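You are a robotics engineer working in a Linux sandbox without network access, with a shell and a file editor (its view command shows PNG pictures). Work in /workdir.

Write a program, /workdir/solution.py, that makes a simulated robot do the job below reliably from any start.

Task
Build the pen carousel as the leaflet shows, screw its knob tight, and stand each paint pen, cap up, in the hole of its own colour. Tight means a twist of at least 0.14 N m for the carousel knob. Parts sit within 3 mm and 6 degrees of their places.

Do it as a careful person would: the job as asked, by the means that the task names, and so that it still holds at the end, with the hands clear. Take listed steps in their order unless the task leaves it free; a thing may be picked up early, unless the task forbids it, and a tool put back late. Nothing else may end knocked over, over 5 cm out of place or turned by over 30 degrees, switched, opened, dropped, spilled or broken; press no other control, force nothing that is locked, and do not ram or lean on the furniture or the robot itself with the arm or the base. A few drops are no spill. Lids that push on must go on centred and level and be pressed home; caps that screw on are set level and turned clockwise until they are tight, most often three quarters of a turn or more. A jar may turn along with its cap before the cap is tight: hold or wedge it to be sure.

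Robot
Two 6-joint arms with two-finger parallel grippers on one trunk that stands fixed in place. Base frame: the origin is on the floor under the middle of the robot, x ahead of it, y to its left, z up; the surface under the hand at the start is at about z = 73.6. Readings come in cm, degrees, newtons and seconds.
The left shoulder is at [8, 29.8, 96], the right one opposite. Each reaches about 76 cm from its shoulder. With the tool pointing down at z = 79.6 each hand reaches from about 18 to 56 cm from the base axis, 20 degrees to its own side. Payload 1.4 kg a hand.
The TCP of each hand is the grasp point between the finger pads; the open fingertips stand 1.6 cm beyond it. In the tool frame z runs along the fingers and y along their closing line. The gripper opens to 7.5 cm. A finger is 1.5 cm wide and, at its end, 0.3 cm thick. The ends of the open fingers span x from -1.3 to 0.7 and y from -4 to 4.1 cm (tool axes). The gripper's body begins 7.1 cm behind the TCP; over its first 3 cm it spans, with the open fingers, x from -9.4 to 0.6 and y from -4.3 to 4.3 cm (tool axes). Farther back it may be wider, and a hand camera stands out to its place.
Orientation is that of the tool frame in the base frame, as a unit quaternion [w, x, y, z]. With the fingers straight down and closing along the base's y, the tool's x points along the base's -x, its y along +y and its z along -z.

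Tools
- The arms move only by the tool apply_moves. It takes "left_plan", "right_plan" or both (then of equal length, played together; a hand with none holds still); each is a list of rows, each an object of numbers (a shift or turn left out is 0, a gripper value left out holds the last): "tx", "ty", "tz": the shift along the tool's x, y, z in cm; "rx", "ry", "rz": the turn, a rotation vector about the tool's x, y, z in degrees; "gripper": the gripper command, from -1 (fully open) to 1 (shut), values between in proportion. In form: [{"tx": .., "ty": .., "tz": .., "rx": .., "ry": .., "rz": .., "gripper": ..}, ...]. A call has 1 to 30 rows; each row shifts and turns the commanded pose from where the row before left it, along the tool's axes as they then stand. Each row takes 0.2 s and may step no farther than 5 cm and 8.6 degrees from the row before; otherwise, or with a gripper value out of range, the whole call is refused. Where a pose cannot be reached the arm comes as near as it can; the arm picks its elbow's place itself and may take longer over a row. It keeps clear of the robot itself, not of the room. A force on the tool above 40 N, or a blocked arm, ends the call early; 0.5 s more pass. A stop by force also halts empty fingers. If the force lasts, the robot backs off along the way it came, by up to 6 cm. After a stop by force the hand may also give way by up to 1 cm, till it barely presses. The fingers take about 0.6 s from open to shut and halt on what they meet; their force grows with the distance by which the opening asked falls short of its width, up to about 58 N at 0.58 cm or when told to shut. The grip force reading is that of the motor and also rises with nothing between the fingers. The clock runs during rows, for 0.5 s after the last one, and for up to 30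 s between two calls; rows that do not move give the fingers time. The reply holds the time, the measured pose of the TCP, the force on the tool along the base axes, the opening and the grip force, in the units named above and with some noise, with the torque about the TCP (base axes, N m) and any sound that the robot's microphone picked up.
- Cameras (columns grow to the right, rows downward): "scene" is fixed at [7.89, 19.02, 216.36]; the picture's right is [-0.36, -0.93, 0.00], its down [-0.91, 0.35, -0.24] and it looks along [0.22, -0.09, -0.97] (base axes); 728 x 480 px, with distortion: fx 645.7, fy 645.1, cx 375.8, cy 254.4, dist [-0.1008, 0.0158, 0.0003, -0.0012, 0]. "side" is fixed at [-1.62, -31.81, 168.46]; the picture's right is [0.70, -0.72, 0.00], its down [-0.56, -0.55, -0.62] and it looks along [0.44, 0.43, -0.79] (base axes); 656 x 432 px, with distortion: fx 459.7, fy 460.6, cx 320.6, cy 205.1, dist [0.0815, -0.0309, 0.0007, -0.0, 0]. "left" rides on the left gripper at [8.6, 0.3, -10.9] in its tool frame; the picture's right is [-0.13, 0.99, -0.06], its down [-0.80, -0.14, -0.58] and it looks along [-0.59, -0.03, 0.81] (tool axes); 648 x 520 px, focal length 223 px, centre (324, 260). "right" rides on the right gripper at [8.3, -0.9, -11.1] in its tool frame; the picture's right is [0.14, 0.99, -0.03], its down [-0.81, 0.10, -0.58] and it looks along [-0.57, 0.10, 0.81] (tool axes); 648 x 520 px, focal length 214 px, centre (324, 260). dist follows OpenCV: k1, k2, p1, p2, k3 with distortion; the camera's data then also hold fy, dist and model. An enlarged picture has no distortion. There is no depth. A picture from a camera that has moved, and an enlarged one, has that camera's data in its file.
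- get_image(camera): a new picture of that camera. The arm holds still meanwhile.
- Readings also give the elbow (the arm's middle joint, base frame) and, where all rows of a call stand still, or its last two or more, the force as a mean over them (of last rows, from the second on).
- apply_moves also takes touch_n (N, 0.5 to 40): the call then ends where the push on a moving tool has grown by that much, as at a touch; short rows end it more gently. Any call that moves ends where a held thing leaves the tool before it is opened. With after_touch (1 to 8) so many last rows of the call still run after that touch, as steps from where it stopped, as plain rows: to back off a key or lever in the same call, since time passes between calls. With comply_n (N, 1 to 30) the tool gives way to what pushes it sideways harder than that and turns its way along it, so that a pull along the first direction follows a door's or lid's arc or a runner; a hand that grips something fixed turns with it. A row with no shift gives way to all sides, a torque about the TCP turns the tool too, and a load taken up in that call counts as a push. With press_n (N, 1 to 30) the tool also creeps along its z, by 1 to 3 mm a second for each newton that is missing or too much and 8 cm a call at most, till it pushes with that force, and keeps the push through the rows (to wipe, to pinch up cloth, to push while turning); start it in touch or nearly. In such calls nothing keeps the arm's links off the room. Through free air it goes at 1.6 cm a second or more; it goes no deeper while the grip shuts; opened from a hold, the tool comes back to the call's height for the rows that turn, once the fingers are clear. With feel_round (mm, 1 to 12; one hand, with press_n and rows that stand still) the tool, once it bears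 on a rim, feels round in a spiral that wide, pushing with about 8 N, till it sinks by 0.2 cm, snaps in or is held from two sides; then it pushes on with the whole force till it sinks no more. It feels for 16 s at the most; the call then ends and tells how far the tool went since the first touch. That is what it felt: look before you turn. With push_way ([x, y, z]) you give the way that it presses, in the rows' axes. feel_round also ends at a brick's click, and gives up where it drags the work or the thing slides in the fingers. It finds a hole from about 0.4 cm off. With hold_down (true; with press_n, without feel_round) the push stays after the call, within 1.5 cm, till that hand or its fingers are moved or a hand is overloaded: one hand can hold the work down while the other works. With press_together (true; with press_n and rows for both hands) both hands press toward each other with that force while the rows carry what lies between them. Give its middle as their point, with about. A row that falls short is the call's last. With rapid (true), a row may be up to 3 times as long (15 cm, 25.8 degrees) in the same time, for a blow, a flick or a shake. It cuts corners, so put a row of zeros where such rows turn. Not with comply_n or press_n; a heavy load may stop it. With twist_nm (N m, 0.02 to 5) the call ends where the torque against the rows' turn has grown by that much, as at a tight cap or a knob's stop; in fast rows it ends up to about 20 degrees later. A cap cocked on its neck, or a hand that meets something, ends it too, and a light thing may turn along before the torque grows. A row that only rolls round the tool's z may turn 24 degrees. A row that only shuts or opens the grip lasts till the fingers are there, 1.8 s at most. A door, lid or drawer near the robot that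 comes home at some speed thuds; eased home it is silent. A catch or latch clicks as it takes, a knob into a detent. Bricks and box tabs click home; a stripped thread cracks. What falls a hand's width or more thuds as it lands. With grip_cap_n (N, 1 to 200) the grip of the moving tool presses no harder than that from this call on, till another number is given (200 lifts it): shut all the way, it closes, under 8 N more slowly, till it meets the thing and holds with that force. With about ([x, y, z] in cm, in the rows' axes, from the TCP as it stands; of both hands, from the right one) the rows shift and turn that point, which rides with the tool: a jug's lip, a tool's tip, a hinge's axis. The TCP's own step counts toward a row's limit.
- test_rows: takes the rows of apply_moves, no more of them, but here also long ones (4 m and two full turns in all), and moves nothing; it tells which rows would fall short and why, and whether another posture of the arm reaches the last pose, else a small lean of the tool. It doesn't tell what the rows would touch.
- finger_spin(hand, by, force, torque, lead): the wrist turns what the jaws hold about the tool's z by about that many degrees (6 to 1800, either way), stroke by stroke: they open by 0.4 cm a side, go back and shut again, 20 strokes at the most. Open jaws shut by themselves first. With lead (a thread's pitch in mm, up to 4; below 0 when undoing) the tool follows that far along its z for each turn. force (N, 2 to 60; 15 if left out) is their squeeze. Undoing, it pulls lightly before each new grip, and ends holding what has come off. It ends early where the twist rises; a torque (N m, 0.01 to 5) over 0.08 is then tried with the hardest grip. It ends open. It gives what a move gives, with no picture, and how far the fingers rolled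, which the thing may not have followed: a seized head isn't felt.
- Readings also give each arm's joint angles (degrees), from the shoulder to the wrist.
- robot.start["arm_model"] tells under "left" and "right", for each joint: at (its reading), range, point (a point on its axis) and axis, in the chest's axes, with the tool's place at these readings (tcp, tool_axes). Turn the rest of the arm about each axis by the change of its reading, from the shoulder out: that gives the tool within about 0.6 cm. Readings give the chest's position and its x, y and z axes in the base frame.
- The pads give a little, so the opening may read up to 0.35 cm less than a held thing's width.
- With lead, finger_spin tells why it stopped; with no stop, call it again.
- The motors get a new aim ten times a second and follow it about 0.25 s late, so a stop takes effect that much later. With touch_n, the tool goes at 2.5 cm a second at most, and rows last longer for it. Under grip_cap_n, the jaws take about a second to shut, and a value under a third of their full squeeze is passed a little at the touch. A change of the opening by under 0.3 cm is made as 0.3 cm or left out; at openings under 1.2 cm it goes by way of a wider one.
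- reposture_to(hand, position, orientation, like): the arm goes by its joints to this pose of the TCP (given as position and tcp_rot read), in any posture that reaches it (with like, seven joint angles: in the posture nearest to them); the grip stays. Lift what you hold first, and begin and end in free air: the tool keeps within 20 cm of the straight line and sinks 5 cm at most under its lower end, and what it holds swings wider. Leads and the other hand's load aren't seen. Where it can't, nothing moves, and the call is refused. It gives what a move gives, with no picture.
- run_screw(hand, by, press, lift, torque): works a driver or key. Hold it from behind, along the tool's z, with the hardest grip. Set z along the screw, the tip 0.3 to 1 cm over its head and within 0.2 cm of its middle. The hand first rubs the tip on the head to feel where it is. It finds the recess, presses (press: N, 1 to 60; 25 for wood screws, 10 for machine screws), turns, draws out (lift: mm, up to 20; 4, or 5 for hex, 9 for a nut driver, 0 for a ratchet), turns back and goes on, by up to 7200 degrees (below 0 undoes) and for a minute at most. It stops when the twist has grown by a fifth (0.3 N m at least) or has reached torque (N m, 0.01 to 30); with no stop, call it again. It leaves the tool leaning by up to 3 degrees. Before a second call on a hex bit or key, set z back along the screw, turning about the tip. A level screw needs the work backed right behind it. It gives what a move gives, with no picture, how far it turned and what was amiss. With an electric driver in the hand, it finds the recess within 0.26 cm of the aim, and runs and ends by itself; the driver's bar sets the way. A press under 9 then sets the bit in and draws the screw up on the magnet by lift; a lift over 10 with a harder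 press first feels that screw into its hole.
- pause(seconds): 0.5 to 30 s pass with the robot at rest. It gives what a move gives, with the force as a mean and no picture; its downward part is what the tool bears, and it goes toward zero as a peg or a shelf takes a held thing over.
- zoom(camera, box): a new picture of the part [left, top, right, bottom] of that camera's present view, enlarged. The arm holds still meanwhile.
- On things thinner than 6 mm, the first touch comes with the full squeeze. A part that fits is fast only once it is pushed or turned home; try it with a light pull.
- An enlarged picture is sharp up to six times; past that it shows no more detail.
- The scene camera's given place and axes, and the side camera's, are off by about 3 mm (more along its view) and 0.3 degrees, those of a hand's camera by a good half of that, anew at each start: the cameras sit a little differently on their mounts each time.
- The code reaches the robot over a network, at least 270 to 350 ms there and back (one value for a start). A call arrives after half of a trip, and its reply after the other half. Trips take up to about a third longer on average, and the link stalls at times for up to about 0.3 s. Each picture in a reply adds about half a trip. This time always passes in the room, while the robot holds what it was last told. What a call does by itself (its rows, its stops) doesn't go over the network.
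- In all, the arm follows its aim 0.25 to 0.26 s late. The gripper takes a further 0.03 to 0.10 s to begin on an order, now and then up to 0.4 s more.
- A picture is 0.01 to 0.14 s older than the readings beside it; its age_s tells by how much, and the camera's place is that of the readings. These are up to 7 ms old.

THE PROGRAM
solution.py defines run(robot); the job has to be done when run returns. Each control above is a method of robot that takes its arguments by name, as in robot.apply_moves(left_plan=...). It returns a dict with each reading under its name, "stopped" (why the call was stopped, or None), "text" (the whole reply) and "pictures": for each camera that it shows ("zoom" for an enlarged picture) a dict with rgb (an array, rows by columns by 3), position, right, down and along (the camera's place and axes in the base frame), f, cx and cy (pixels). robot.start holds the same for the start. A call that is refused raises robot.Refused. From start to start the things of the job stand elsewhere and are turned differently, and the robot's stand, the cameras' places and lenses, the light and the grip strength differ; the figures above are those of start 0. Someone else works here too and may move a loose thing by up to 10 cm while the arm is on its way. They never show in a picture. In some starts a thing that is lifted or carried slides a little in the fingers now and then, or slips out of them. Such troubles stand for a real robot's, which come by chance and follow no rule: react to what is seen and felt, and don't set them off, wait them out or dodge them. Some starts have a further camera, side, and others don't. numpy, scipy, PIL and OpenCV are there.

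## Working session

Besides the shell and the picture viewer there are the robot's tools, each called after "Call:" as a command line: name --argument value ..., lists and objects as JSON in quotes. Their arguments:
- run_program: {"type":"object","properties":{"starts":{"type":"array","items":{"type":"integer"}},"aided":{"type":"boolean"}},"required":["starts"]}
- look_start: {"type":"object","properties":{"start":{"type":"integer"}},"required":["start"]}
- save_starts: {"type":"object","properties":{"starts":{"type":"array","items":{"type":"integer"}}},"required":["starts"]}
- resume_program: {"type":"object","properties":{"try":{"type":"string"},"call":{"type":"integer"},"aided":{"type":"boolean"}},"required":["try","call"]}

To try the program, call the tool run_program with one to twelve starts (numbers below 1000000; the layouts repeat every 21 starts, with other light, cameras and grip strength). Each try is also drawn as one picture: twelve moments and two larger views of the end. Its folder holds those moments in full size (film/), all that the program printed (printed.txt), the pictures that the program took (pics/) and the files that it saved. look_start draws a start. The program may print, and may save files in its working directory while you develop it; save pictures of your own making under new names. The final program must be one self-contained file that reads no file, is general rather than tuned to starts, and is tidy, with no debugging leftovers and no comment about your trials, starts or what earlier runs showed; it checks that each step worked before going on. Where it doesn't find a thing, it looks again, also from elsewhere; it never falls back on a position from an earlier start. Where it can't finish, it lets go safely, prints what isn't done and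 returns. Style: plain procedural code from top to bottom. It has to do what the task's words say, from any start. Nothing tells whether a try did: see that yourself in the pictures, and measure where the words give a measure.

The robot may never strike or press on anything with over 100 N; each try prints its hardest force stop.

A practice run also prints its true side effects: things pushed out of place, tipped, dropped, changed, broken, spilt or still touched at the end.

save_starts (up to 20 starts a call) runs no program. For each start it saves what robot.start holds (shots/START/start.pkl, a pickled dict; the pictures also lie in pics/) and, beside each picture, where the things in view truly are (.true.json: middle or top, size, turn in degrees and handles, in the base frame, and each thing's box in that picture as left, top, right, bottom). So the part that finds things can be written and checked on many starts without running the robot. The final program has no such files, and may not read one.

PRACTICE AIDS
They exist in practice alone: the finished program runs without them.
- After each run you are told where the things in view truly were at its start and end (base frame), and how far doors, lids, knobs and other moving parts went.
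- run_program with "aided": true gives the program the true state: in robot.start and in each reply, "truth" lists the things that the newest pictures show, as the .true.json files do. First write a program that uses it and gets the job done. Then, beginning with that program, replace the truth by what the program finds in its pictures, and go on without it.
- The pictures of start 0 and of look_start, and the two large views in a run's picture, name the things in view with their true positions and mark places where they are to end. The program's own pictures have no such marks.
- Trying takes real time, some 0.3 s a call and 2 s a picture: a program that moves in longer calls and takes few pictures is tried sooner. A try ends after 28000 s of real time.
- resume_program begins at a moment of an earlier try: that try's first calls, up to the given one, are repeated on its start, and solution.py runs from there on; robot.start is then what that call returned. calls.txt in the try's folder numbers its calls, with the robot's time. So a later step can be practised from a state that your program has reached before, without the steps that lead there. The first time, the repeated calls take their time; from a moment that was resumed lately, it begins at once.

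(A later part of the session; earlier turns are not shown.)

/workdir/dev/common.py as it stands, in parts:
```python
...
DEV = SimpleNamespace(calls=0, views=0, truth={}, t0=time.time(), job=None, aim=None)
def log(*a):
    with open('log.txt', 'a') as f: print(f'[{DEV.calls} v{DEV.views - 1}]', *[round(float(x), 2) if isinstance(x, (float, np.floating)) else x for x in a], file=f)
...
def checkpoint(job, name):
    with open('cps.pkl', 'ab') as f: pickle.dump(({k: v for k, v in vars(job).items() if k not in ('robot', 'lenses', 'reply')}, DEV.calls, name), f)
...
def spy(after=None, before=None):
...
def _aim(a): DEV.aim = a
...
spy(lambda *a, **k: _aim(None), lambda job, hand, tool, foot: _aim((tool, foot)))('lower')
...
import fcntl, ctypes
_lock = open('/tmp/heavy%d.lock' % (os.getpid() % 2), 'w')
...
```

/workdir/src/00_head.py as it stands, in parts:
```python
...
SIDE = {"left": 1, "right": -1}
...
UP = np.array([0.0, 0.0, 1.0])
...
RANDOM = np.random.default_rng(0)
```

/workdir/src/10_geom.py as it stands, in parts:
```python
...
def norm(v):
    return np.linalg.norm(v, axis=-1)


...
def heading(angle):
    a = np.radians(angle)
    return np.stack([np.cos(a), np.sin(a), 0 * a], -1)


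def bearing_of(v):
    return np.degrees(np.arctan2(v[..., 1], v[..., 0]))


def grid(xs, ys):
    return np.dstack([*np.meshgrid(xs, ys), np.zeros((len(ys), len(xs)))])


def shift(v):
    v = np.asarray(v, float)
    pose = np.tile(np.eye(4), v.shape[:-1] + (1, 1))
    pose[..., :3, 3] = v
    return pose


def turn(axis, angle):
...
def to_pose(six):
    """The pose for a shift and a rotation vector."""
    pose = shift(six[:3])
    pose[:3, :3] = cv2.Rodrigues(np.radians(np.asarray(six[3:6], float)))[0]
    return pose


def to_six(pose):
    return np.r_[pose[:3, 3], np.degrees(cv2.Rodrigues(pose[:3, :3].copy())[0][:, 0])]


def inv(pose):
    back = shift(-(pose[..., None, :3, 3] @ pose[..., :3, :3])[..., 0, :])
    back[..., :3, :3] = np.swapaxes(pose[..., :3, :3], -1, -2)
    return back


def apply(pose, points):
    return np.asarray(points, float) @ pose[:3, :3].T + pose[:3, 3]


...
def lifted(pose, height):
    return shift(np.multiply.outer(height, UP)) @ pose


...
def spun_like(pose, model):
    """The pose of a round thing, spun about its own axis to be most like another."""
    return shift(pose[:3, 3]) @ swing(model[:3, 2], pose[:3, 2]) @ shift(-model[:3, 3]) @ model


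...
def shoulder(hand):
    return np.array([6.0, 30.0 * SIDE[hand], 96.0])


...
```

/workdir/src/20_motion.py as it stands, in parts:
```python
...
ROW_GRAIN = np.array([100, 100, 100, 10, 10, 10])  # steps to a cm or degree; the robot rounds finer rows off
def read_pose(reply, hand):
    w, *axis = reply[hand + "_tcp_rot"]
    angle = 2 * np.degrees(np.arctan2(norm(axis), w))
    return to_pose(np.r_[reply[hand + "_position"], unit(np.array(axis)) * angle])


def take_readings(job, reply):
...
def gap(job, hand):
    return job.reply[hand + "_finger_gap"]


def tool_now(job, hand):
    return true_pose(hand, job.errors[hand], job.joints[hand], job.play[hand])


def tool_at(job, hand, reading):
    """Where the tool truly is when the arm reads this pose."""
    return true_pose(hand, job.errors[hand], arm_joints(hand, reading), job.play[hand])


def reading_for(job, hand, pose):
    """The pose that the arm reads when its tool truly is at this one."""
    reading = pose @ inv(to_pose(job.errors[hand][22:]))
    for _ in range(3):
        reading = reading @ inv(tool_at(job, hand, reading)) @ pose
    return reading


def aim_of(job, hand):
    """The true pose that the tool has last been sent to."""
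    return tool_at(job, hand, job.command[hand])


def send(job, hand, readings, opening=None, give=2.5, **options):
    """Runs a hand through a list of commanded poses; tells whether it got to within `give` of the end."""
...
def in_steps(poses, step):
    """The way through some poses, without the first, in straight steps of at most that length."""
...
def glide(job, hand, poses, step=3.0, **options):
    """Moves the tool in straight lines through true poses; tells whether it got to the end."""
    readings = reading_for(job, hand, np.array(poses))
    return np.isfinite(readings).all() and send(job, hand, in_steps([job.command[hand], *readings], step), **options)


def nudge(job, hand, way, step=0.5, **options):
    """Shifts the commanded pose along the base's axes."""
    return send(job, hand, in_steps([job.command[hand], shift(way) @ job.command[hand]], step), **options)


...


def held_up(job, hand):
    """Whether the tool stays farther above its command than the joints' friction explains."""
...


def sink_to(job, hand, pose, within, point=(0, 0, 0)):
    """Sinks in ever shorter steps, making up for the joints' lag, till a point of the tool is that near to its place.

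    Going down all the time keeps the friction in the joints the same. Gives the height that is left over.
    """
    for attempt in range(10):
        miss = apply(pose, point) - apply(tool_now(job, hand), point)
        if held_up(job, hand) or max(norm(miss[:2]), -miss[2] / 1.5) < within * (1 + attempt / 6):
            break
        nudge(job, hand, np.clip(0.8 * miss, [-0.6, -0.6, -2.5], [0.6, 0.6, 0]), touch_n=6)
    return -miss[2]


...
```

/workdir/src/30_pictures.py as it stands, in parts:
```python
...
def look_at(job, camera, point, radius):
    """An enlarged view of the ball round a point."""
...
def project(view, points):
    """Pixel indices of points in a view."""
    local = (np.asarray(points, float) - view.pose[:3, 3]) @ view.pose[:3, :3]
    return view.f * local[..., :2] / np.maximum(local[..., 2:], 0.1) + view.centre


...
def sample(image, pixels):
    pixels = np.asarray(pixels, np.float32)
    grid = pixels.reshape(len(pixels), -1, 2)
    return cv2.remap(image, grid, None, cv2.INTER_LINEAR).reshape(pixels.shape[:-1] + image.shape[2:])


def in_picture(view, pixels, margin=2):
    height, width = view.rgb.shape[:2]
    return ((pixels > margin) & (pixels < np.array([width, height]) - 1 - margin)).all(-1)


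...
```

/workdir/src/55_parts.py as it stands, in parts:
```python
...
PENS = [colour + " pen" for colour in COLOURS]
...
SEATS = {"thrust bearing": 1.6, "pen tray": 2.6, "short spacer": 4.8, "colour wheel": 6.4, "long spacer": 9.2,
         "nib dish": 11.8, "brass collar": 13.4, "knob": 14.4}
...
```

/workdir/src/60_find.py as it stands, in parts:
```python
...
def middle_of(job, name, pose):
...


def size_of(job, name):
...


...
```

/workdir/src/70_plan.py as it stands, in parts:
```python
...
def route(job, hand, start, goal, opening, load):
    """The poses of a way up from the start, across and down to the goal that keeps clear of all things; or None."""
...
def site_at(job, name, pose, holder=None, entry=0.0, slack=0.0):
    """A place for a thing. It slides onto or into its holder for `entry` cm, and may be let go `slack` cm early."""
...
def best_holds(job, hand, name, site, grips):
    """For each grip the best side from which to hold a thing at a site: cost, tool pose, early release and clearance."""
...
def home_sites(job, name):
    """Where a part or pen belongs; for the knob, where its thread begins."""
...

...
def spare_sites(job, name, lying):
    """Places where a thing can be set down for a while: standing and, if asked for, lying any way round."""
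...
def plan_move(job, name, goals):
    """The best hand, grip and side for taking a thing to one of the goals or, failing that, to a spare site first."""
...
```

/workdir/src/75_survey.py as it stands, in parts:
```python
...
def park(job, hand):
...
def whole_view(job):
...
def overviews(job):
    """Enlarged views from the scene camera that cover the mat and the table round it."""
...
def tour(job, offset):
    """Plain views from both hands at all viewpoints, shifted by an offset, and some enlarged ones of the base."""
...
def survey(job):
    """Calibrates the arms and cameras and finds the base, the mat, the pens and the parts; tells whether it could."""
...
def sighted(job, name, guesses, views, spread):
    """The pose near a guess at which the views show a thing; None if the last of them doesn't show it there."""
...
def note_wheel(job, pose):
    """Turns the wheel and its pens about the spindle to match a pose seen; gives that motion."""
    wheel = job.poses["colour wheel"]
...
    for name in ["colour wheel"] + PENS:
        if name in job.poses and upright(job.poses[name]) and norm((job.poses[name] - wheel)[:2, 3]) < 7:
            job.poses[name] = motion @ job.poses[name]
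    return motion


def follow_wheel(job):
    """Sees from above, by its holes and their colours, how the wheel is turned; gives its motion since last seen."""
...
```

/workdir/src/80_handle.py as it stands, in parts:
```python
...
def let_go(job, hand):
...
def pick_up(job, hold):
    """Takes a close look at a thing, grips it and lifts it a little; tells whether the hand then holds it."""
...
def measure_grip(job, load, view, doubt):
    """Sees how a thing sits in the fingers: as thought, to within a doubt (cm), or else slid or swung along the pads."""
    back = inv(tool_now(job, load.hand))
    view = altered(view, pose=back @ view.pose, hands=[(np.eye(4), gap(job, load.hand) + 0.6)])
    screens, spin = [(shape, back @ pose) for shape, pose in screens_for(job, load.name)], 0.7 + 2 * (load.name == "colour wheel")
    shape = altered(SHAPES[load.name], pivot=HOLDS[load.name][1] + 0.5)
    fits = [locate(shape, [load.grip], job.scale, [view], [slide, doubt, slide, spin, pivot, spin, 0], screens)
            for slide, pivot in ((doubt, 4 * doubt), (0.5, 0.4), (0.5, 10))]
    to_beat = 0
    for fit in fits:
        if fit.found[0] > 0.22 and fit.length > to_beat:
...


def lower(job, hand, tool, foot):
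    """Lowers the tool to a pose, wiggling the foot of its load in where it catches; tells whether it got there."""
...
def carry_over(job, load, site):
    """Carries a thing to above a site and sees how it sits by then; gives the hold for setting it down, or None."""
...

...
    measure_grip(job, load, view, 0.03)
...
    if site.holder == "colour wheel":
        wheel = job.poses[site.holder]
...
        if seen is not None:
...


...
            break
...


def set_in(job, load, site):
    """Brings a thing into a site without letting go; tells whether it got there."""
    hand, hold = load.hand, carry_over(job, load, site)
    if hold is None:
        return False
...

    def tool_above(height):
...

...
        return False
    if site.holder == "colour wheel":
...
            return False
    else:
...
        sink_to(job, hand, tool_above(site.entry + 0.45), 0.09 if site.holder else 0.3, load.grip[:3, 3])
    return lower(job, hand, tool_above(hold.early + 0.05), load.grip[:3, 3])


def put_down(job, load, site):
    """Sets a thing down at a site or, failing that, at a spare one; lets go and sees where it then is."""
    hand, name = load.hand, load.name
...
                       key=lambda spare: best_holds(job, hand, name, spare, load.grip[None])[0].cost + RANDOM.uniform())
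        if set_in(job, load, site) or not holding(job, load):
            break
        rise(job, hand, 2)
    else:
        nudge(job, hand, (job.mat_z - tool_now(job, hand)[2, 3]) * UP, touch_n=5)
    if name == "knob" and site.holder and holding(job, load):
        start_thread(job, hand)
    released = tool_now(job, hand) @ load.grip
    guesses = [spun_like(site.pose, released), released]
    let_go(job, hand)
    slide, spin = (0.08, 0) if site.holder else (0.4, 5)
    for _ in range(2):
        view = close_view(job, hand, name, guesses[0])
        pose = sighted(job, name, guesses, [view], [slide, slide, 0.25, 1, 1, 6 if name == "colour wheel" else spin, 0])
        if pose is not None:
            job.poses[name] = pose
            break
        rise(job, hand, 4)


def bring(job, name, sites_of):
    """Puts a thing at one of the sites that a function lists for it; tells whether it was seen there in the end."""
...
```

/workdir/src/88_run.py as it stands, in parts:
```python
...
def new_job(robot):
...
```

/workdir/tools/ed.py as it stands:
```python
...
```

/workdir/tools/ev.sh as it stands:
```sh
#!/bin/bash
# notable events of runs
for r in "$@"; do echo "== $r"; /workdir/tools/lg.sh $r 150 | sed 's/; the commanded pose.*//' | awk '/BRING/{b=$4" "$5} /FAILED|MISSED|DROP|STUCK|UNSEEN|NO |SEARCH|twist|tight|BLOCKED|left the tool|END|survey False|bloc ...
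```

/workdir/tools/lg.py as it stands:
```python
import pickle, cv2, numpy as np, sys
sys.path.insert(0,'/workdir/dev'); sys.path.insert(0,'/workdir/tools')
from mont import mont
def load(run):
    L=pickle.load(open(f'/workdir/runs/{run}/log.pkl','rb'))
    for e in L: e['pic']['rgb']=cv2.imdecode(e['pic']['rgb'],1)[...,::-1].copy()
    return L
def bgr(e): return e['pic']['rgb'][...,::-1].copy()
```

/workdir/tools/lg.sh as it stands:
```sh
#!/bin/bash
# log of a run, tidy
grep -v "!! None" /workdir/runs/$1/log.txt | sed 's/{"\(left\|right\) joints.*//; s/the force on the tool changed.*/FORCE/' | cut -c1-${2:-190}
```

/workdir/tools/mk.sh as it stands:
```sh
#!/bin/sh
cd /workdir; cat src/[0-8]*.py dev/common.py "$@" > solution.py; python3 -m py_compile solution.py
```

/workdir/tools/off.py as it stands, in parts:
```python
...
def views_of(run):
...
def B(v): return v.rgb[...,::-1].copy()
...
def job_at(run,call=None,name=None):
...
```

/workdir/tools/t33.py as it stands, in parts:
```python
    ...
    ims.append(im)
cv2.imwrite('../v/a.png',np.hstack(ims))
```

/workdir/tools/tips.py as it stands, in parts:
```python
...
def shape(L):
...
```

```bash
cd /workdir && python3 - <<'EOF'
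def sub(p, old, new):
    s=open(p).read(); assert s.count(old)==1,(p,old); open(p,'w').write(s.replace(old,new))
def between(p,a,b,new):
    s=open(p).read(); i=s.index(a); j=s.index(b,i) if b else len(s); open(p,'w').write(s[:i]+new+s[j:])
open('tools/ed.py','w').write('''def sub(p, old, new):
    s=open(p).read(); assert s.count(old)==1,(p,s.count(old),old); open(p,'w').write(s.replace(old,new))
def between(p,a,b,new):
    s=open(p).read(); i=s.index(a); j=s.index(b,i) if b else len(s); open(p,'w').write(s[:i]+new+s[j:])
''')
between('src/20_motion.py','def held_up','def sink_to','''def above_command(job, hand):
    return job.reply[hand + "_position"][2] - job.command[hand][2, 3]


def held_up(job, hand):
    """Whether the tool stays farther above its command than the joints' friction explains."""
    return job.reply["stopped"] or above_command(job, hand) > 0.95


''')
sub('src/75_survey.py','motion = spun_like(wheel, pose) @ inv(wheel)','motion = to_pose(to_six(spun_like(wheel, pose) @ inv(wheel)))')
sub('src/80_handle.py','load.grip, to_beat = fit.pose, 1.18 * fit.length','load.grip, to_beat = fit.pose, (1.02 if load.name in PENS else 1.18) * fit.length')
between('src/80_handle.py','def set_in','def put_down','''def aim_at(job, load, site):
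    """Takes a close look at a thing just above its holder; gives the site's pose as it appears from there."""
    view = look_at(job, load.hand, middle_of(job, load.name, site.pose) + site.entry * UP, size_of(job, load.name) + 2.5)
    measure_grip(job, load, view, 0.03)
    target = site.pose
    if site.holder == "colour wheel":
        wheel = job.poses[site.holder]
        seen = sighted(job, site.holder, wheel @ turn("z", [0, -6, 6]), [view], [0.1, 0.1, 0.05, 0, 0, 1.6, 0])
        if seen is not None:
            target, site.pose = seen @ inv(wheel) @ site.pose, note_wheel(job, seen) @ site.pose
    return target


def ease_in(job, hand, tool, foot):
    """Sinks to a pose in tiny steps, steering the foot of the load; gives up before it drags what it may land on."""
    most_lag = above_command(job, hand) + 0.6
    for _ in range(10):
        miss = apply(tool, foot) - apply(tool_now(job, hand), foot)
        if -miss[2] < 0.1 or job.reply["stopped"] or norm(miss[:2]) > 0.45 or above_command(job, hand) > most_lag:
            break
        nudge(job, hand, np.r_[np.clip(0.5 * miss[:2], -0.08, 0.08), -0.25])
    return -miss[2] < 0.2


def set_in(job, load, site):
    """Brings a thing into a site without letting go; tells whether it got there."""
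    hand, hold = load.hand, carry_over(job, load, site)
    if hold is None:
        return False
    target = hold.tool @ hold.grip

    def tool_above(height):
        return shift(height * job.base[:3, 2]) @ spun_like(target, tool_now(job, hand) @ load.grip) @ inv(load.grip)

    if not glide(job, hand, [tool_above(site.clear - 0.3), tool_above(site.entry + 1.6)], 1.0, touch_n=6):
        return False
    if site.holder == "colour wheel":
        sink_to(job, hand, tool_above(site.entry + 0.7), 0.2, load.grip[:3, 3])
        # The soft arm yields away from its shoulder when the pen touches, so the near side of the hole is the safer one.
        target = shift(0.08 * heading(bearing_of(shoulder(hand) - target[:3, 3]))) @ aim_at(job, load, site)
        sink_to(job, hand, tool_above(site.entry + 0.25), 0.08, load.grip[:3, 3])
        if not ease_in(job, hand, tool_above(site.entry - 0.7), load.grip[:3, 3]):
            return False
    else:
        target = aim_at(job, load, site) if site.holder else target
        sink_to(job, hand, tool_above(site.entry + 0.45), 0.09 if site.holder else 0.3, load.grip[:3, 3])
    return lower(job, hand, tool_above(hold.early + 0.05), load.grip[:3, 3])


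''')
sub('src/80_handle.py','''    for attempt in range(7):
        if attempt > 2:
            site = min(spare_sites(job, name, attempt > 4), default=site,''','''    for attempt in range(9):
        if attempt > 4:
            site = min(spare_sites(job, name, attempt > 6), default=site,''')
sub('dev/common.py',"import fcntl","""spy(lambda *a, **k: _aim(None), lambda job, hand, tool, foot: _aim((tool, foot)))('ease_in')
spy(lambda r, pre, job, hand, tool, foot: log('  eased' if r else '  MISSED', DEV.calls - pre, apply(tool_now(job, hand), foot) - apply(tool, foot)), lambda *a: DEV.calls)('ease_in')
import fcntl""")
EOF
sed -i 's/FAILED|STUCK/FAILED|MISSED|DROP|STUCK/' tools/ev.sh
cat > dev/d1.py <<'EOF'


# ---- dev: drop things on purpose and record views
def drop(job, name, rng, lo=0.1, hi=1.0):
    if name not in job.poses: return
    goals = home_sites(job, name) if name in SEATS or job.poses.get('colour wheel', job.base)[2, 3] > job.mat_z + 3 else [site_at(job, name, job.base @ shift([-7, 0, 3]))]
    hold, site = plan_move(job, name, goals)
    if hold is None or not pick_up(job, hold): return
    h2 = best_holds(job, hold.hand, name, site, hold.grip[None])[0]
    way = route(job, hold.hand, aim_of(job, hold.hand), lifted(h2.tool, site.clear), gap(job, hold.hand), hold)
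    if way is None: return let_go(job, hold.hand)
    steps = in_steps([job.command[hold.hand], *reading_for(job, hold.hand, np.array(way))], 3.0)
    k = int(rng.uniform(lo, hi) * len(steps))
    first = max(k - 20, 0)
    if first: send(job, hold.hand, steps[:first])
    rows = []
    for i, pose in enumerate(steps[first:k + 3], first):
        change = np.round(to_six(inv(job.command[hold.hand]) @ pose) * ROW_GRAIN) / ROW_GRAIN
        rows.append(dict(zip(("tx", "ty", "tz", "rx", "ry", "rz"), change.tolist())))
        if i >= k: rows[-1]['gripper'] = -1
        job.command[hold.hand] = job.command[hold.hand] @ to_pose(change)
    take_readings(job, job.robot.apply_moves(**{hold.hand + '_plan': rows}))
    if job.reply['stopped']: job.command[hold.hand] = read_pose(job.reply, hold.hand)
    log('DROP', name, k, len(steps), (tool_at(job, hold.hand, steps[min(k, len(steps) - 1)]) @ hold.grip)[:3, 3])
def record(job, tag):
    for hand in SIDE: park(job, hand)
    a = DEV.views
    overviews(job); whole_view(job); tour(job, [*RANDOM.uniform(-3, 3, 2), 3])
    job.span = (a, DEV.views); checkpoint(job, tag)
    for n in [*SEATS, *PENS]:
        if n not in job.poses and n in DEV.truth: log('DROP rest', n, DEV.truth[n]['centre'], DEV.truth[n]['tilt'], DEV.calls - DEV.truth[n]['at'])
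def run(robot):
    job = new_job(robot)
    survey(job)
    rng = np.random.default_rng(int(job.scale * 1e5))
    pens = list(rng.permutation(PENS))
    if rng.uniform() < 0.4:
        for name in ['thrust bearing', 'short spacer', 'long spacer', 'brass collar', 'knob', 'nib dish']: drop(job, name, rng)
        record(job, 'rec1')
        for name in ['pen tray', 'colour wheel']: drop(job, name, rng)
        for name in pens[:5]: drop(job, str(name), rng, 0.05, 0.8)
        record(job, 'rec2')
    else:
        for name in list(SEATS)[:4]: bring(job, name, home_sites)
        for name in list(SEATS)[4:]: drop(job, name, rng, 0.5)
        record(job, 'rec1')
        follow_wheel(job)
        for name in pens[:6]: bring(job, str(name), home_sites)
        for name in pens[6:]: drop(job, str(name), rng, 0.05)
        record(job, 'rec2')
EOF
tools/mk.sh dev/d1.py
```

```text
(no output)
```

Call:
run_program --starts '[51,52,55,56,58,59,61]' --aided true

```text
start 51: the program ran to its end; ended at 726 s after 354 calls; force stops 0; side effects: ca knob on the floor; picture: runs/021_start51/film.png
truly, at the start (base frame, cm): thrust bearing middle [36.1, 9.3, 75.9], turned 52.0 degrees; pen tray middle [53.8, 18.0, 76.5], turned 14.0 degrees; short spacer middle [36.5, -2.4, 76.2], turned 153.0 degrees; colour wheel middle [55.7, -14.7, 76.8], turned -180.0 degrees; long spacer middle [32.3, -25.5, 76.7], turned -15.0 degrees; nib dish middle [27.5, 3.0, 75.6], turned -147.0 degrees; brass collar middle [38.2, 13.8, 75.9], turned 87.0 degrees; red paint pen middle [45.6, -29.7, 82.9], turned 70.0 degrees; orange paint pen middle [50.6, 39.7, 82.9], turned 5.0 degrees; yellow paint pen middle [55.7, 38.7, 82.9], turned 143.0 degrees; green paint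 pen middle [49.5, 34.6, 82.9], turned 76.0 degrees; teal paint pen middle [59.8, 32.5, 82.9], turned -177.0 degrees; blue paint pen middle [46.6, -24.6, 82.9], turned 156.0 degrees; purple paint pen middle [51.7, -25.6, 82.9], turned 49.0 degrees; pink paint pen middle [54.7, 33.5, 82.9], turned 58.0 degrees; brown paint pen middle [40.5, -28.7, 82.9], turned 175.0 degrees
truly, at the end (base frame, cm): thrust bearing middle [36.0, 9.3, 75.9], turned 52.0 degrees; pen tray middle [53.2, 18.1, 76.5], turned 14.0 degrees; short spacer middle [36.4, -2.2, 76.2], turned 153.0 degrees; colour wheel middle [55.1, -14.7, 76.8], turned 179.0 degrees; long spacer middle [38.2, -20.0, 76.7], turned -8.0 degrees; nib dish middle [33.5, 1.7, 76.2], turned -137.0 degrees; brass collar middle [38.4, 13.6, 75.9], turned 86.0 degrees; red paint pen middle [45.6, -29.7, 82.9], turned 70.0 degrees; orange paint pen middle [50.6, 39.7, 82.9], turned 5.0 degrees; yellow paint pen middle [54.1, 12.1, 77.4], turned -50.0 degrees; green paint pen middle [49.5, 34.6, 82.9], turned 76.0 degrees; teal paint pen middle [49.4, 18.8, 76.9], turned -34.0 degrees; blue paint pen middle [46.6, -24.6, 82.9], turned 156.0 degrees; purple paint pen middle [61.2, -29.5, 75.6], turned -98.0 degrees; pink paint pen middle [46.4, 10.8, 82.5], turned 30.0 degrees; brown paint pen middle [40.4, -28.7, 82.9], turned 175.0 degrees

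start 52: the program ran to its end; ended at 705 s after 340 calls; force stops 0; side effects: none; picture: runs/021_start52/film.png
truly, at the start (base frame, cm): thrust bearing middle [36.2, 18.3, 75.8], turned 111.0 degrees; pen tray middle [46.5, -4.6, 76.3], turned -1.0 degrees; short spacer middle [29.6, -10.5, 76.0], turned 106.0 degrees; colour wheel middle [53.1, 27.3, 76.6], turned 133.0 degrees; long spacer middle [37.2, 24.7, 76.5], turned 29.0 degrees; nib dish middle [27.0, 6.6, 76.0], turned -124.0 degrees; brass collar middle [34.0, 8.1, 75.8], turned -23.0 degrees; red paint pen middle [43.0, -18.0, 82.1], turned -161.0 degrees; orange paint pen middle [48.2, -22.2, 82.1], turned 74.0 degrees; yellow paint pen middle [52.4, -17.0, 82.1], turned -79.0 degrees; green paint pen middle [47.6, 47.1, 82.1], turned -93.0 degrees; teal paint pen middle [53.6, 44.0, 82.1], turned -62.0 degrees; blue paint pen middle [56.6, 50.0, 82.1], turned 43.0 degrees; purple paint pen middle [43.5, -22.7, 82.1], turned 130.0 degrees; pink paint pen middle [58.1, 45.5, 82.1], turned 156.0 degrees; brown paint pen middle [52.1, 48.5, 82.1], turned -143.0 degrees
truly, at the end (base frame, cm): thrust bearing middle [36.2, 18.5, 75.8], turned 111.0 degrees; pen tray middle [46.5, 5.1, 77.4], turned 15.0 degrees; short spacer middle [43.5, 7.0, 76.0], turned 134.0 degrees; colour wheel middle [50.5, 20.7, 77.2], turned 125.0 degrees; long spacer middle [36.5, 25.1, 76.5], turned 24.0 degrees; nib dish middle [40.7, 13.0, 76.7], turned -55.0 degrees; brass collar middle [19.6, 10.7, 5.4], turned 13.0 degrees; red paint pen middle [43.0, -18.0, 82.1], turned -161.0 degrees; orange paint pen middle [48.2, -22.2, 82.1], turned 74.0 degrees; yellow paint pen middle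 [53.3, -5.4, 75.9], turned -10.0 degrees; green paint pen middle [47.5, 47.0, 82.1], turned -92.0 degrees; teal paint pen middle [53.5, 44.0, 82.1], turned -62.0 degrees; blue paint pen middle [34.5, 15.4, 75.9], turned -84.0 degrees; purple paint pen middle [43.5, -22.7, 82.1], turned 130.0 degrees; pink paint pen middle [58.0, 45.5, 82.1], turned 156.0 degrees; brown paint pen middle [52.0, 48.5, 82.1], turned -143.0 degrees

start 55: the program ran to its end; ended at 1176 s after 597 calls; force stops 0; side effects: none; picture: runs/021_start55/film.png
truly, at the start (base frame, cm): thrust bearing middle [40.2, 11.7, 74.8], turned -52.0 degrees; pen tray middle [50.9, -10.5, 75.4], turned 180.0 degrees; short spacer middle [39.2, -34.5, 74.0], turned 102.0 degrees; colour wheel middle [55.8, 20.5, 75.7], turned 90.0 degrees; long spacer middle [39.3, 16.0, 75.6], turned 136.0 degrees; nib dish middle [38.2, -0.5, 75.1], turned 149.0 degrees; brass collar middle [42.6, 15.4, 74.8], turned 16.0 degrees; red paint pen middle [52.9, 36.5, 81.2], turned 166.0 degrees; orange paint pen middle [47.4, -21.5, 81.2], turned -101.0 degrees; yellow paint pen middle [63.6, 36.8, 81.2], turned 133.0 degrees; green paint pen middle [52.0, -22.8, 81.2], turned 28.0 degrees; teal paint pen middle [44.9, -30.7, 81.2], turned 70.0 degrees; blue paint pen middle [49.5, -32.0, 81.2], turned 131.0 degrees; purple paint pen middle [54.9, 40.9, 81.2], turned -72.0 degrees; pink paint pen middle [57.3, 34.5, 81.2], turned -60.0 degrees; brown paint pen middle [46.2, -26.1, 81.2], turned -59.0 degrees
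truly, at the end (base frame, cm): pen tray middle [50.7, 6.2, 77.9], turned -178.0 degrees; short spacer middle [50.7, 6.1, 79.7], turned -161.0 degrees; colour wheel middle [50.7, 6.1, 81.8], turned 76.0 degrees; long spacer middle [46.9, 9.7, 83.2], turned -31.0 degrees; nib dish middle [50.7, 6.1, 83.9], turned 156.0 degrees; brass collar middle [49.1, 10.6, 82.4], turned 173.0 degrees; red paint pen middle [45.3, 7.5, 83.9], turned 126.0 degrees; orange paint pen middle [62.5, 11.1, 76.1], turned 87.0 degrees; yellow paint pen middle [47.5, 22.0, 74.9], turned -167.0 degrees; green paint pen middle [51.9, 11.5, 83.9], turned 39.0 degrees; teal paint pen middle [54.5, 10.0, 83.9], turned 103.0 degrees; blue paint pen middle [63.4, -6.1, 73.8], turned 170.0 degrees; purple paint pen middle [56.1, 4.5, 83.9], turned -117.0 degrees; pink paint pen middle [58.6, 28.8, 80.8], turned -65.0 degrees; brown paint pen middle [53.8, -6.9, 80.8], turned -35.0 degrees; black paint pen middle [61.4, 32.6, 81.2], turned -22.0 degrees

start 56: the program ran to its end; ended at 691 s after 343 calls; force stops 0; side effects: none; picture: runs/021_start56/film.png
truly, at the start (base frame, cm): thrust bearing middle [37.8, 7.1, 75.6], turned -32.0 degrees; pen tray middle [53.1, 17.8, 76.2], turned -26.0 degrees; short spacer middle [33.6, -28.8, 75.9], turned 62.0 degrees; colour wheel middle [51.2, -16.5, 76.5], turned 76.0 degrees; long spacer middle [39.3, 14.3, 76.4], turned 29.0 degrees; nib dish middle [35.0, 27.5, 75.9], turned -81.0 degrees; brass collar middle [37.4, -2.1, 75.6], turned -102.0 degrees; red paint pen middle [42.7, -29.8, 82.4], turned -35.0 degrees; orange paint pen middle [43.4, -34.9, 82.4], turned -150.0 degrees; yellow paint pen middle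 [47.8, -29.2, 82.4], turned 165.0 degrees; green paint pen middle [56.8, 30.1, 82.4], turned -98.0 degrees; teal paint pen middle [53.5, -33.6, 82.4], turned 144.0 degrees; blue paint pen middle [62.5, 34.6, 82.4], turned -111.0 degrees; purple paint pen middle [51.7, 30.8, 82.4], turned 164.0 degrees; pink paint pen middle [52.8, -28.5, 82.4], turned -175.0 degrees; brown paint pen middle [52.3, 35.8, 82.4], turned -18.0 degrees
truly, at the end (base frame, cm): thrust bearing middle [37.4, 6.7, 75.6], turned -35.0 degrees; pen tray middle [53.3, 8.6, 77.0], turned -32.0 degrees; short spacer middle [35.3, -27.0, 75.9], turned 64.0 degrees; colour wheel middle [50.7, -14.0, 76.5], turned 78.0 degrees; long spacer middle [38.8, 9.0, 76.1], turned 36.0 degrees; nib dish middle [34.8, 27.6, 75.9], turned -82.0 degrees; brass collar middle [36.4, -1.9, 75.6], turned -105.0 degrees; red paint pen middle [42.7, -29.8, 82.4], turned -35.0 degrees; orange paint pen middle [43.4, -34.9, 82.4], turned -150.0 degrees; yellow paint pen middle [47.8, -29.2, 82.4], turned 165.0 degrees; green paint pen middle [48.8, 20.6, 76.3], turned 42.0 degrees; teal paint pen middle [47.5, -22.4, 77.1], turned -108.0 degrees; blue paint pen middle [62.5, 34.6, 82.4], turned -111.0 degrees; purple paint pen middle [51.7, 30.8, 82.4], turned 164.0 degrees; pink paint pen middle [42.2, -0.9, 75.7], turned -3.0 degrees; brown paint pen middle [52.3, 35.8, 82.4], turned -18.0 degrees

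start 58: the program ran to its end; ended at 1058 s after 597 calls; force stops 0; side effects: none; picture: runs/021_start58/film.png
truly, at the start (base frame, cm): thrust bearing middle [28.6, 32.5, 74.8], turned 151.0 degrees; pen tray middle [48.0, 17.7, 75.5], turned 6.0 degrees; short spacer middle [29.4, 28.5, 75.2], turned 74.0 degrees; colour wheel middle [42.8, 48.3, 75.8], turned -159.0 degrees; long spacer middle [23.2, 36.4, 75.7], turned 89.0 degrees; nib dish middle [23.3, 45.1, 75.2], turned 20.0 degrees; brass collar middle [34.1, 38.0, 74.8], turned -154.0 degrees; red paint pen middle [39.2, 66.7, 82.0], turned 33.0 degrees; orange paint pen middle [49.6, -0.3, 82.0], turned 103.0 degrees; yellow paint pen middle [52.6, 6.7, 82.0], turned -54.0 degrees; green paint pen middle [44.4, 67.8, 82.0], turned -84.0 degrees; teal paint pen middle [54.6, 1.8, 82.0], turned 99.0 degrees; blue paint pen middle [35.1, 60.3, 82.0], turned -154.0 degrees; purple paint pen middle [57.5, 8.7, 82.0], turned -147.0 degrees; pink paint pen middle [40.3, 61.4, 82.0], turned -115.0 degrees; brown paint pen middle [34.0, 65.5, 82.0], turned 50.0 degrees
truly, at the end (base frame, cm): thrust bearing middle [42.5, 32.1, 76.5], turned -175.0 degrees; pen tray middle [42.4, 32.2, 78.3], turned 27.0 degrees; short spacer middle [42.4, 32.2, 80.3], turned 127.0 degrees; colour wheel middle [42.4, 32.1, 82.6], turned -176.0 degrees; long spacer middle [39.4, 31.3, 84.2], turned 89.0 degrees; nib dish middle [39.6, 35.6, 83.7], turned 32.0 degrees; brass collar middle [30.8, 41.2, 74.8], turned 160.0 degrees; red paint pen middle [42.7, 26.0, 85.0], turned -17.0 degrees; orange paint pen middle [33.8, 15.3, 75.0], turned 57.0 degrees; yellow paint pen middle [47.5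, 2.2, 77.7], turned -41.0 degrees; green paint pen middle [36.2, 31.7, 85.0], turned -123.0 degrees; teal paint pen middle [56.4, 1.0, 82.9], turned 99.0 degrees; blue paint pen middle [37.7, 66.2, 77.7], turned 154.0 degrees; purple paint pen middle [41.9, 38.3, 85.0], turned -105.0 degrees; pink paint pen middle [45.2, 37.6, 85.0], turned -156.0 degrees; brown paint pen middle [47.6, 35.5, 85.0], turned 0.0 degrees

start 59: the program ran to its end; ended at 1307 s after 680 calls; force stops 0; side effects: ca pen grey is still touched; picture: runs/021_start59/film.png
truly, at the start (base frame, cm): thrust bearing middle [35.1, 4.7, 74.9], turned 62.0 degrees; pen tray middle [53.0, 16.5, 75.5], turned 47.0 degrees; short spacer middle [43.1, -39.9, 74.1], turned -71.0 degrees; colour wheel middle [52.7, -15.4, 75.8], turned -132.0 degrees; long spacer middle [41.8, 11.7, 75.7], turned 121.0 degrees; nib dish middle [31.3, -11.2, 75.2], turned 151.0 degrees; brass collar middle [34.4, -4.2, 74.9], turned 150.0 degrees; red paint pen middle [52.9, 34.3, 81.3], turned -52.0 degrees; orange paint pen middle [48.9, -35.6, 81.3], turned -179.0 degrees; yellow paint pen middle [53.6, -35.9, 81.3], turned -79.0 degrees; green paint pen middle [49.2, -30.9, 81.3], turned 49.0 degrees; teal paint pen middle [43.4, 34.4, 81.3], turned -73.0 degrees; blue paint pen middle [48.1, 29.6, 81.3], turned 115.0 degrees; purple paint pen middle [48.2, 34.3, 81.3], turned -153.0 degrees; pink paint pen middle [53.9, -31.1, 81.3], turned -172.0 degrees; brown paint pen middle [54.2, -26.4, 81.3], turned 126.0 degrees
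truly, at the end (base frame, cm): thrust bearing middle [47.6, 0.9, 76.4], turned 45.0 degrees; pen tray middle [47.6, 1.0, 78.0], turned 34.0 degrees; short spacer middle [47.6, 1.0, 79.8], turned 10.0 degrees; colour wheel middle [47.6, 1.0, 81.8], turned -118.0 degrees; long spacer middle [44.1, 8.6, 75.4], turned 20.0 degrees; nib dish middle [36.7, -5.4, 75.2], turned 175.0 degrees; brass collar middle [33.3, -4.4, 74.9], turned 156.0 degrees; red paint pen middle [52.4, -1.6, 83.9], turned -84.0 degrees; orange paint pen middle [56.2, -1.6, 75.1], turned -35.0 degrees; yellow paint pen middle [57.4, -44.3, 74.5], turned 163.0 degrees; green paint pen middle [45.0, -3.9, 83.9], turned 86.0 degrees; teal paint pen middle [38.5, -16.8, 75.1], turned -24.0 degrees; blue paint pen middle [42.1, 0.7, 83.9], turned 80.0 degrees; purple paint pen middle [50.9, 17.4, 75.1], turned -165.0 degrees; pink paint pen middle [44.6, 5.6, 83.9], turned -126.0 degrees; brown paint pen middle [33.8, -38.0, 75.0], turned -127.0 degrees

start 61: the program ran to its end; ended at 1329 s after 732 calls; force stops 0; side effects: ca collar on the floor; picture: runs/021_start61/film.png
truly, at the start (base frame, cm): thrust bearing middle [33.9, 16.3, 76.5], turned 8.0 degrees; pen tray middle [49.3, 29.4, 77.1], turned -1.0 degrees; short spacer middle [30.6, 10.0, 76.8], turned 101.0 degrees; colour wheel middle [49.2, -3.5, 77.3], turned 13.0 degrees; long spacer middle [36.0, 24.1, 77.2], turned -49.0 degrees; nib dish middle [29.0, 18.7, 76.8], turned 17.0 degrees; brass collar middle [36.2, 9.5, 76.5], turned 163.0 degrees; red paint pen middle [51.4, -16.6, 83.0], turned 18.0 degrees; orange paint pen middle [54.3, -20.5, 83.0], turned 136.0 degrees; yellow paint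 pen middle [47.1, 46.9, 83.0], turned -1.0 degrees; green paint pen middle [52.0, 42.0, 83.0], turned -116.0 degrees; teal paint pen middle [42.2, 42.1, 83.0], turned 177.0 degrees; blue paint pen middle [42.2, 47.0, 83.0], turned -144.0 degrees; purple paint pen middle [47.1, 42.0, 83.0], turned 104.0 degrees; pink paint pen middle [52.0, 46.9, 83.0], turned 162.0 degrees; brown paint pen middle [43.5, -22.4, 83.0], turned -20.0 degrees
truly, at the end (base frame, cm): thrust bearing middle [46.3, 12.3, 78.0], turned 139.0 degrees; pen tray middle [46.3, 12.3, 79.6], turned -20.0 degrees; short spacer middle [46.3, 12.3, 81.5], turned 128.0 degrees; colour wheel middle [46.3, 12.3, 83.6], turned 38.0 degrees; long spacer middle [44.4, 13.9, 85.1], turned -61.0 degrees; nib dish middle [37.3, 16.3, 76.8], turned 91.0 degrees; brass collar middle [41.7, 69.9, 1.7], turned 42.0 degrees; red paint pen middle [53.5, -15.4, 84.1], turned 24.0 degrees; orange paint pen middle [45.5, 17.9, 85.8], turned 168.0 degrees; yellow paint pen middle [28.4, 38.3, 76.6], turned -33.0 degrees; green paint pen middle [50.8, 15.8, 85.8], turned -131.0 degrees; teal paint pen middle [45.1, 38.4, 82.6], turned 169.0 degrees; blue paint pen middle [51.5, 10.1, 85.8], turned 168.0 degrees; purple paint pen middle [49.7, 7.8, 85.8], turned 72.0 degrees; pink paint pen middle [47.0, 6.7, 85.8], turned 112.0 degrees; brown paint pen middle [41.6, -7.0, 76.6], turned 40.0 degrees
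```

```bash
cd /workdir; for s in 51 52 55 56 58 59 61; do tools/ev.sh 021_start$s | grep -v DROP; tools/lg.sh 021_start$s | grep -c eased; done; for s in 51 52 55 56 58 59 61; do echo $s $(tools/lg.sh 021_start$s | grep "DROP rest" | sed 's/.*rest //' | awk '{k=$1; a[k]=$1" z"$5" t"$6} END{for(k in a) printf "%s; ", a[k]}' | tr -d ']'); done; cd tools; cat > t36.py <<'EOF'
from off import *
ims=[]
for s in (51,52,55,56,58,59,61):
    run=f'021_start{s}';V=views_of(run);job=job_at(run,name='rec2');S=V[job.span[0]:job.span[0]+9]
    g=apply(job.base,grid(np.arange(-24,22,.11),np.arange(-44,44,.11)))+1*UP
    im=np.zeros(g.shape,np.uint8);best=np.full(g.shape[:2],1e9)
    for v in S:
        p=project(v,g);d=norm(p-[364,240])+1e9*~in_picture(v,p);m=d<best;im[m]=sample(B(v),p)[m];best=np.minimum(best,d)
    im=np.ascontiguousarray(im.transpose(1,0,2)[::-1,::-1]);cv2.putText(im,str(s),(5,30),0,1,(0,0,255),2);ims.append(im)
ims.append(0*im)
cv2.imwrite('../v/a.png',np.vstack([np.hstack(ims[i:i+2]) for i in range(0,8,2)]))
EOF
python3 t36.py
```

```text
== 021_start51
0
== 021_start52
0
== 021_start55
short spacer: [118 v49]   BLOCKED [-0.08 -0.03  4.88]
short spacer: [118 v49]   NO PICK gap 3.88
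short spacer: [129 v59]  SEARCH short spacer False (array([ 38.98, -34.51,  73.63]), array([-0.01,  0.01,  1.  ]), 'truth d[-0.23 -0.    0.4 ] tilt 0')
short spacer: [154 v64] done short spacer tries 3 cpu 43.15 wall 357.45 MB 259
6
== 021_start56
0
== 021_start58
short spacer: [121 v49]   UNSEEN short spacer l [0.95 0.06] moved [-0.04  0.11  0.31] [ 0.24 -0.76 -0.  ] truth d[0.16 4.93 0.44] tilt 0
short spacer: [121 v49]   NO PICK gap 4.13
short spacer: [133 v59]  SEARCH short spacer False (array([28.73, 22.55, 74.71]), array([0.  , 0.01, 1.  ]), 'truth d[-0.27 -0.54  0.37] tilt 0')
short spacer: [156 v64] done short spacer tries 3 cpu 34.58 wall 327.72 MB 256
pink pen: [335 v127]   MISSED 4 [0.4  0.02 0.38]
6
== 021_start59
thrust bearing: [76 v39]   !! stopped in row 5 (right hand): the held thing left the tool
thrust bearing: [76 v39]   NO PICK gap 0.0
thrust bearing: [88 v49]  SEARCH thrust bearing False (array([35.44,  4.38, 74.07]), array([ 0.  , -0.01,  1.  ]), 'truth d[ 0.54 -0.12 -0.35] tilt 0')
thrust bearing: [112 v54] done thrust bearing tries 3 cpu 45.59 wall 219.17 MB 263
pen tray: [123 v56]   !! stopped in row 4 (right hand): the held thing left the tool
pen tray: [123 v56]   NO TRAVEL
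pen tray: [126 v57]   UNSEEN pen tray r [0.18] moved [ 5.72 15.36  8.93] [-1.63 -1.26  0.  ] truth d[ 1.4   0.39 11.24] tilt 0
pen tray: [128 v58]   UNSEEN pen tray r [0.19] moved [ 5.73 15.36  8.91] [-1.48 -1.21  0.  ] truth d[ 1.42  0.4  11.22] tilt 0
pen tray: [142 v68]  SEARCH pen tray False (array([52.84, 15.95, 74.36]), array([0.  , 0.01, 1.  ]), 'truth d[ 0.45  0.06 -0.09] tilt 0')
pen tray: [168 v73] done pen tray tries 3 cpu 49.14 wall 326.14 MB 263
colour wheel: [256 v89]   NO PICK gap 1.15
white pen: [506 v165]   MISSED 3 [0.28 0.14 0.57]
white pen: [524 v169]   MISSED 3 [0.43 0.27 0.54]
6
== 021_start61
pink pen: [338 v121]   MISSED 1 [ 0.56 -0.18  2.62]
pink pen: [344 v123]   MISSED 0 [ 0.71 -0.33  2.76]
pink pen: [350 v125]   MISSED 0 [ 0.76 -0.22  2.69]
pink pen: [356 v127]   MISSED 0 [ 0.76 -0.49  2.73]
pink pen: [362 v129]   MISSED 0 [ 0.55 -0.27  2.78]
pink pen: [370 v131]   MISSED 0 [ 0.63 -0.14  1.74]
pink pen: [405 v140]   MISSED 0 [ 0.44 -0.12  2.67]
pink pen: [411 v142]   MISSED 0 [ 0.79 -0.41  2.65]
pink pen: [417 v144]   MISSED 0 [ 0.64 -0.31  2.69]
pink pen: [423 v146]   MISSED 0 [ 0.59 -0.68  2.73]
pink pen: [429 v148]   MISSED 0 [ 0.99 -0.48  2.78]
pink pen: [435 v150]   MISSED 0 [ 0.94 -0.54  2.77]
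pink pen: [468 v158]   MISSED 0 [ 1.17 -0.5   2.77]
pink pen: [474 v160]   MISSED 0 [ 1.18 -0.52  2.8 ]
pink pen: [480 v162]   MISSED 0 [ 1.08 -0.57  2.75]
pink pen: [497 v165] done pink pen tries 3 cpu 56.86 wall 1050.51 MB 247
black pen: [577 v182]   MISSED 3 [0.55 0.69 0.48]
8
51 purple z75.6 t96; pen z76.5 t0; thrust z75.9 t0; yellow z77.4 t101; pink z82.5 t0; long z76.7 t0; short z76.2 t0; colour z76.8 t0; teal z76.9 t88; brass z75.9 t0; nib z76.2 t0;
52 pen z77.4 t9; thrust z75.8 t0; yellow z75.9 t90; long z76.5 t0; short z76.0 t0; colour z77.2 t5; blue z75.9 t90; green z82.1 t0; brass z5.4 t90; nib z76.7 t164;
55 orange z76.1 t111; brown z80.8 t1; yellow z74.9 t90; pink z80.8 t0; long z83.2 t180; blue z73.8 t90; brass z82.4 t180; nib z83.9 t0;
56 pen z77.0 t7; thrust z75.6 t0; pink z75.7 t90; long z76.1 t90; short z75.9 t0; colour z76.5 t0; teal z77.1 t102; green z76.3 t95; brass z75.6 t0; nib z75.9 t0;
58 orange z75.0 t90; yellow z77.7 t90; long z84.2 t0; blue z77.7 t90; teal z82.9 t17; brass z74.8 t0; nib z83.7 t0;
59 orange z75.1 t90; brown z75.0 t90; purple z75.1 t90; yellow z74.5 t95; long z75.4 t90; teal z75.1 t90; brass z74.9 t0; nib z75.2 t0;
61 brown z76.6 t90; red z84.1 t24; yellow z76.6 t90; long z85.1 t0; teal z82.6 t0; brass z1.7 t90; nib z76.8 t180;
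```

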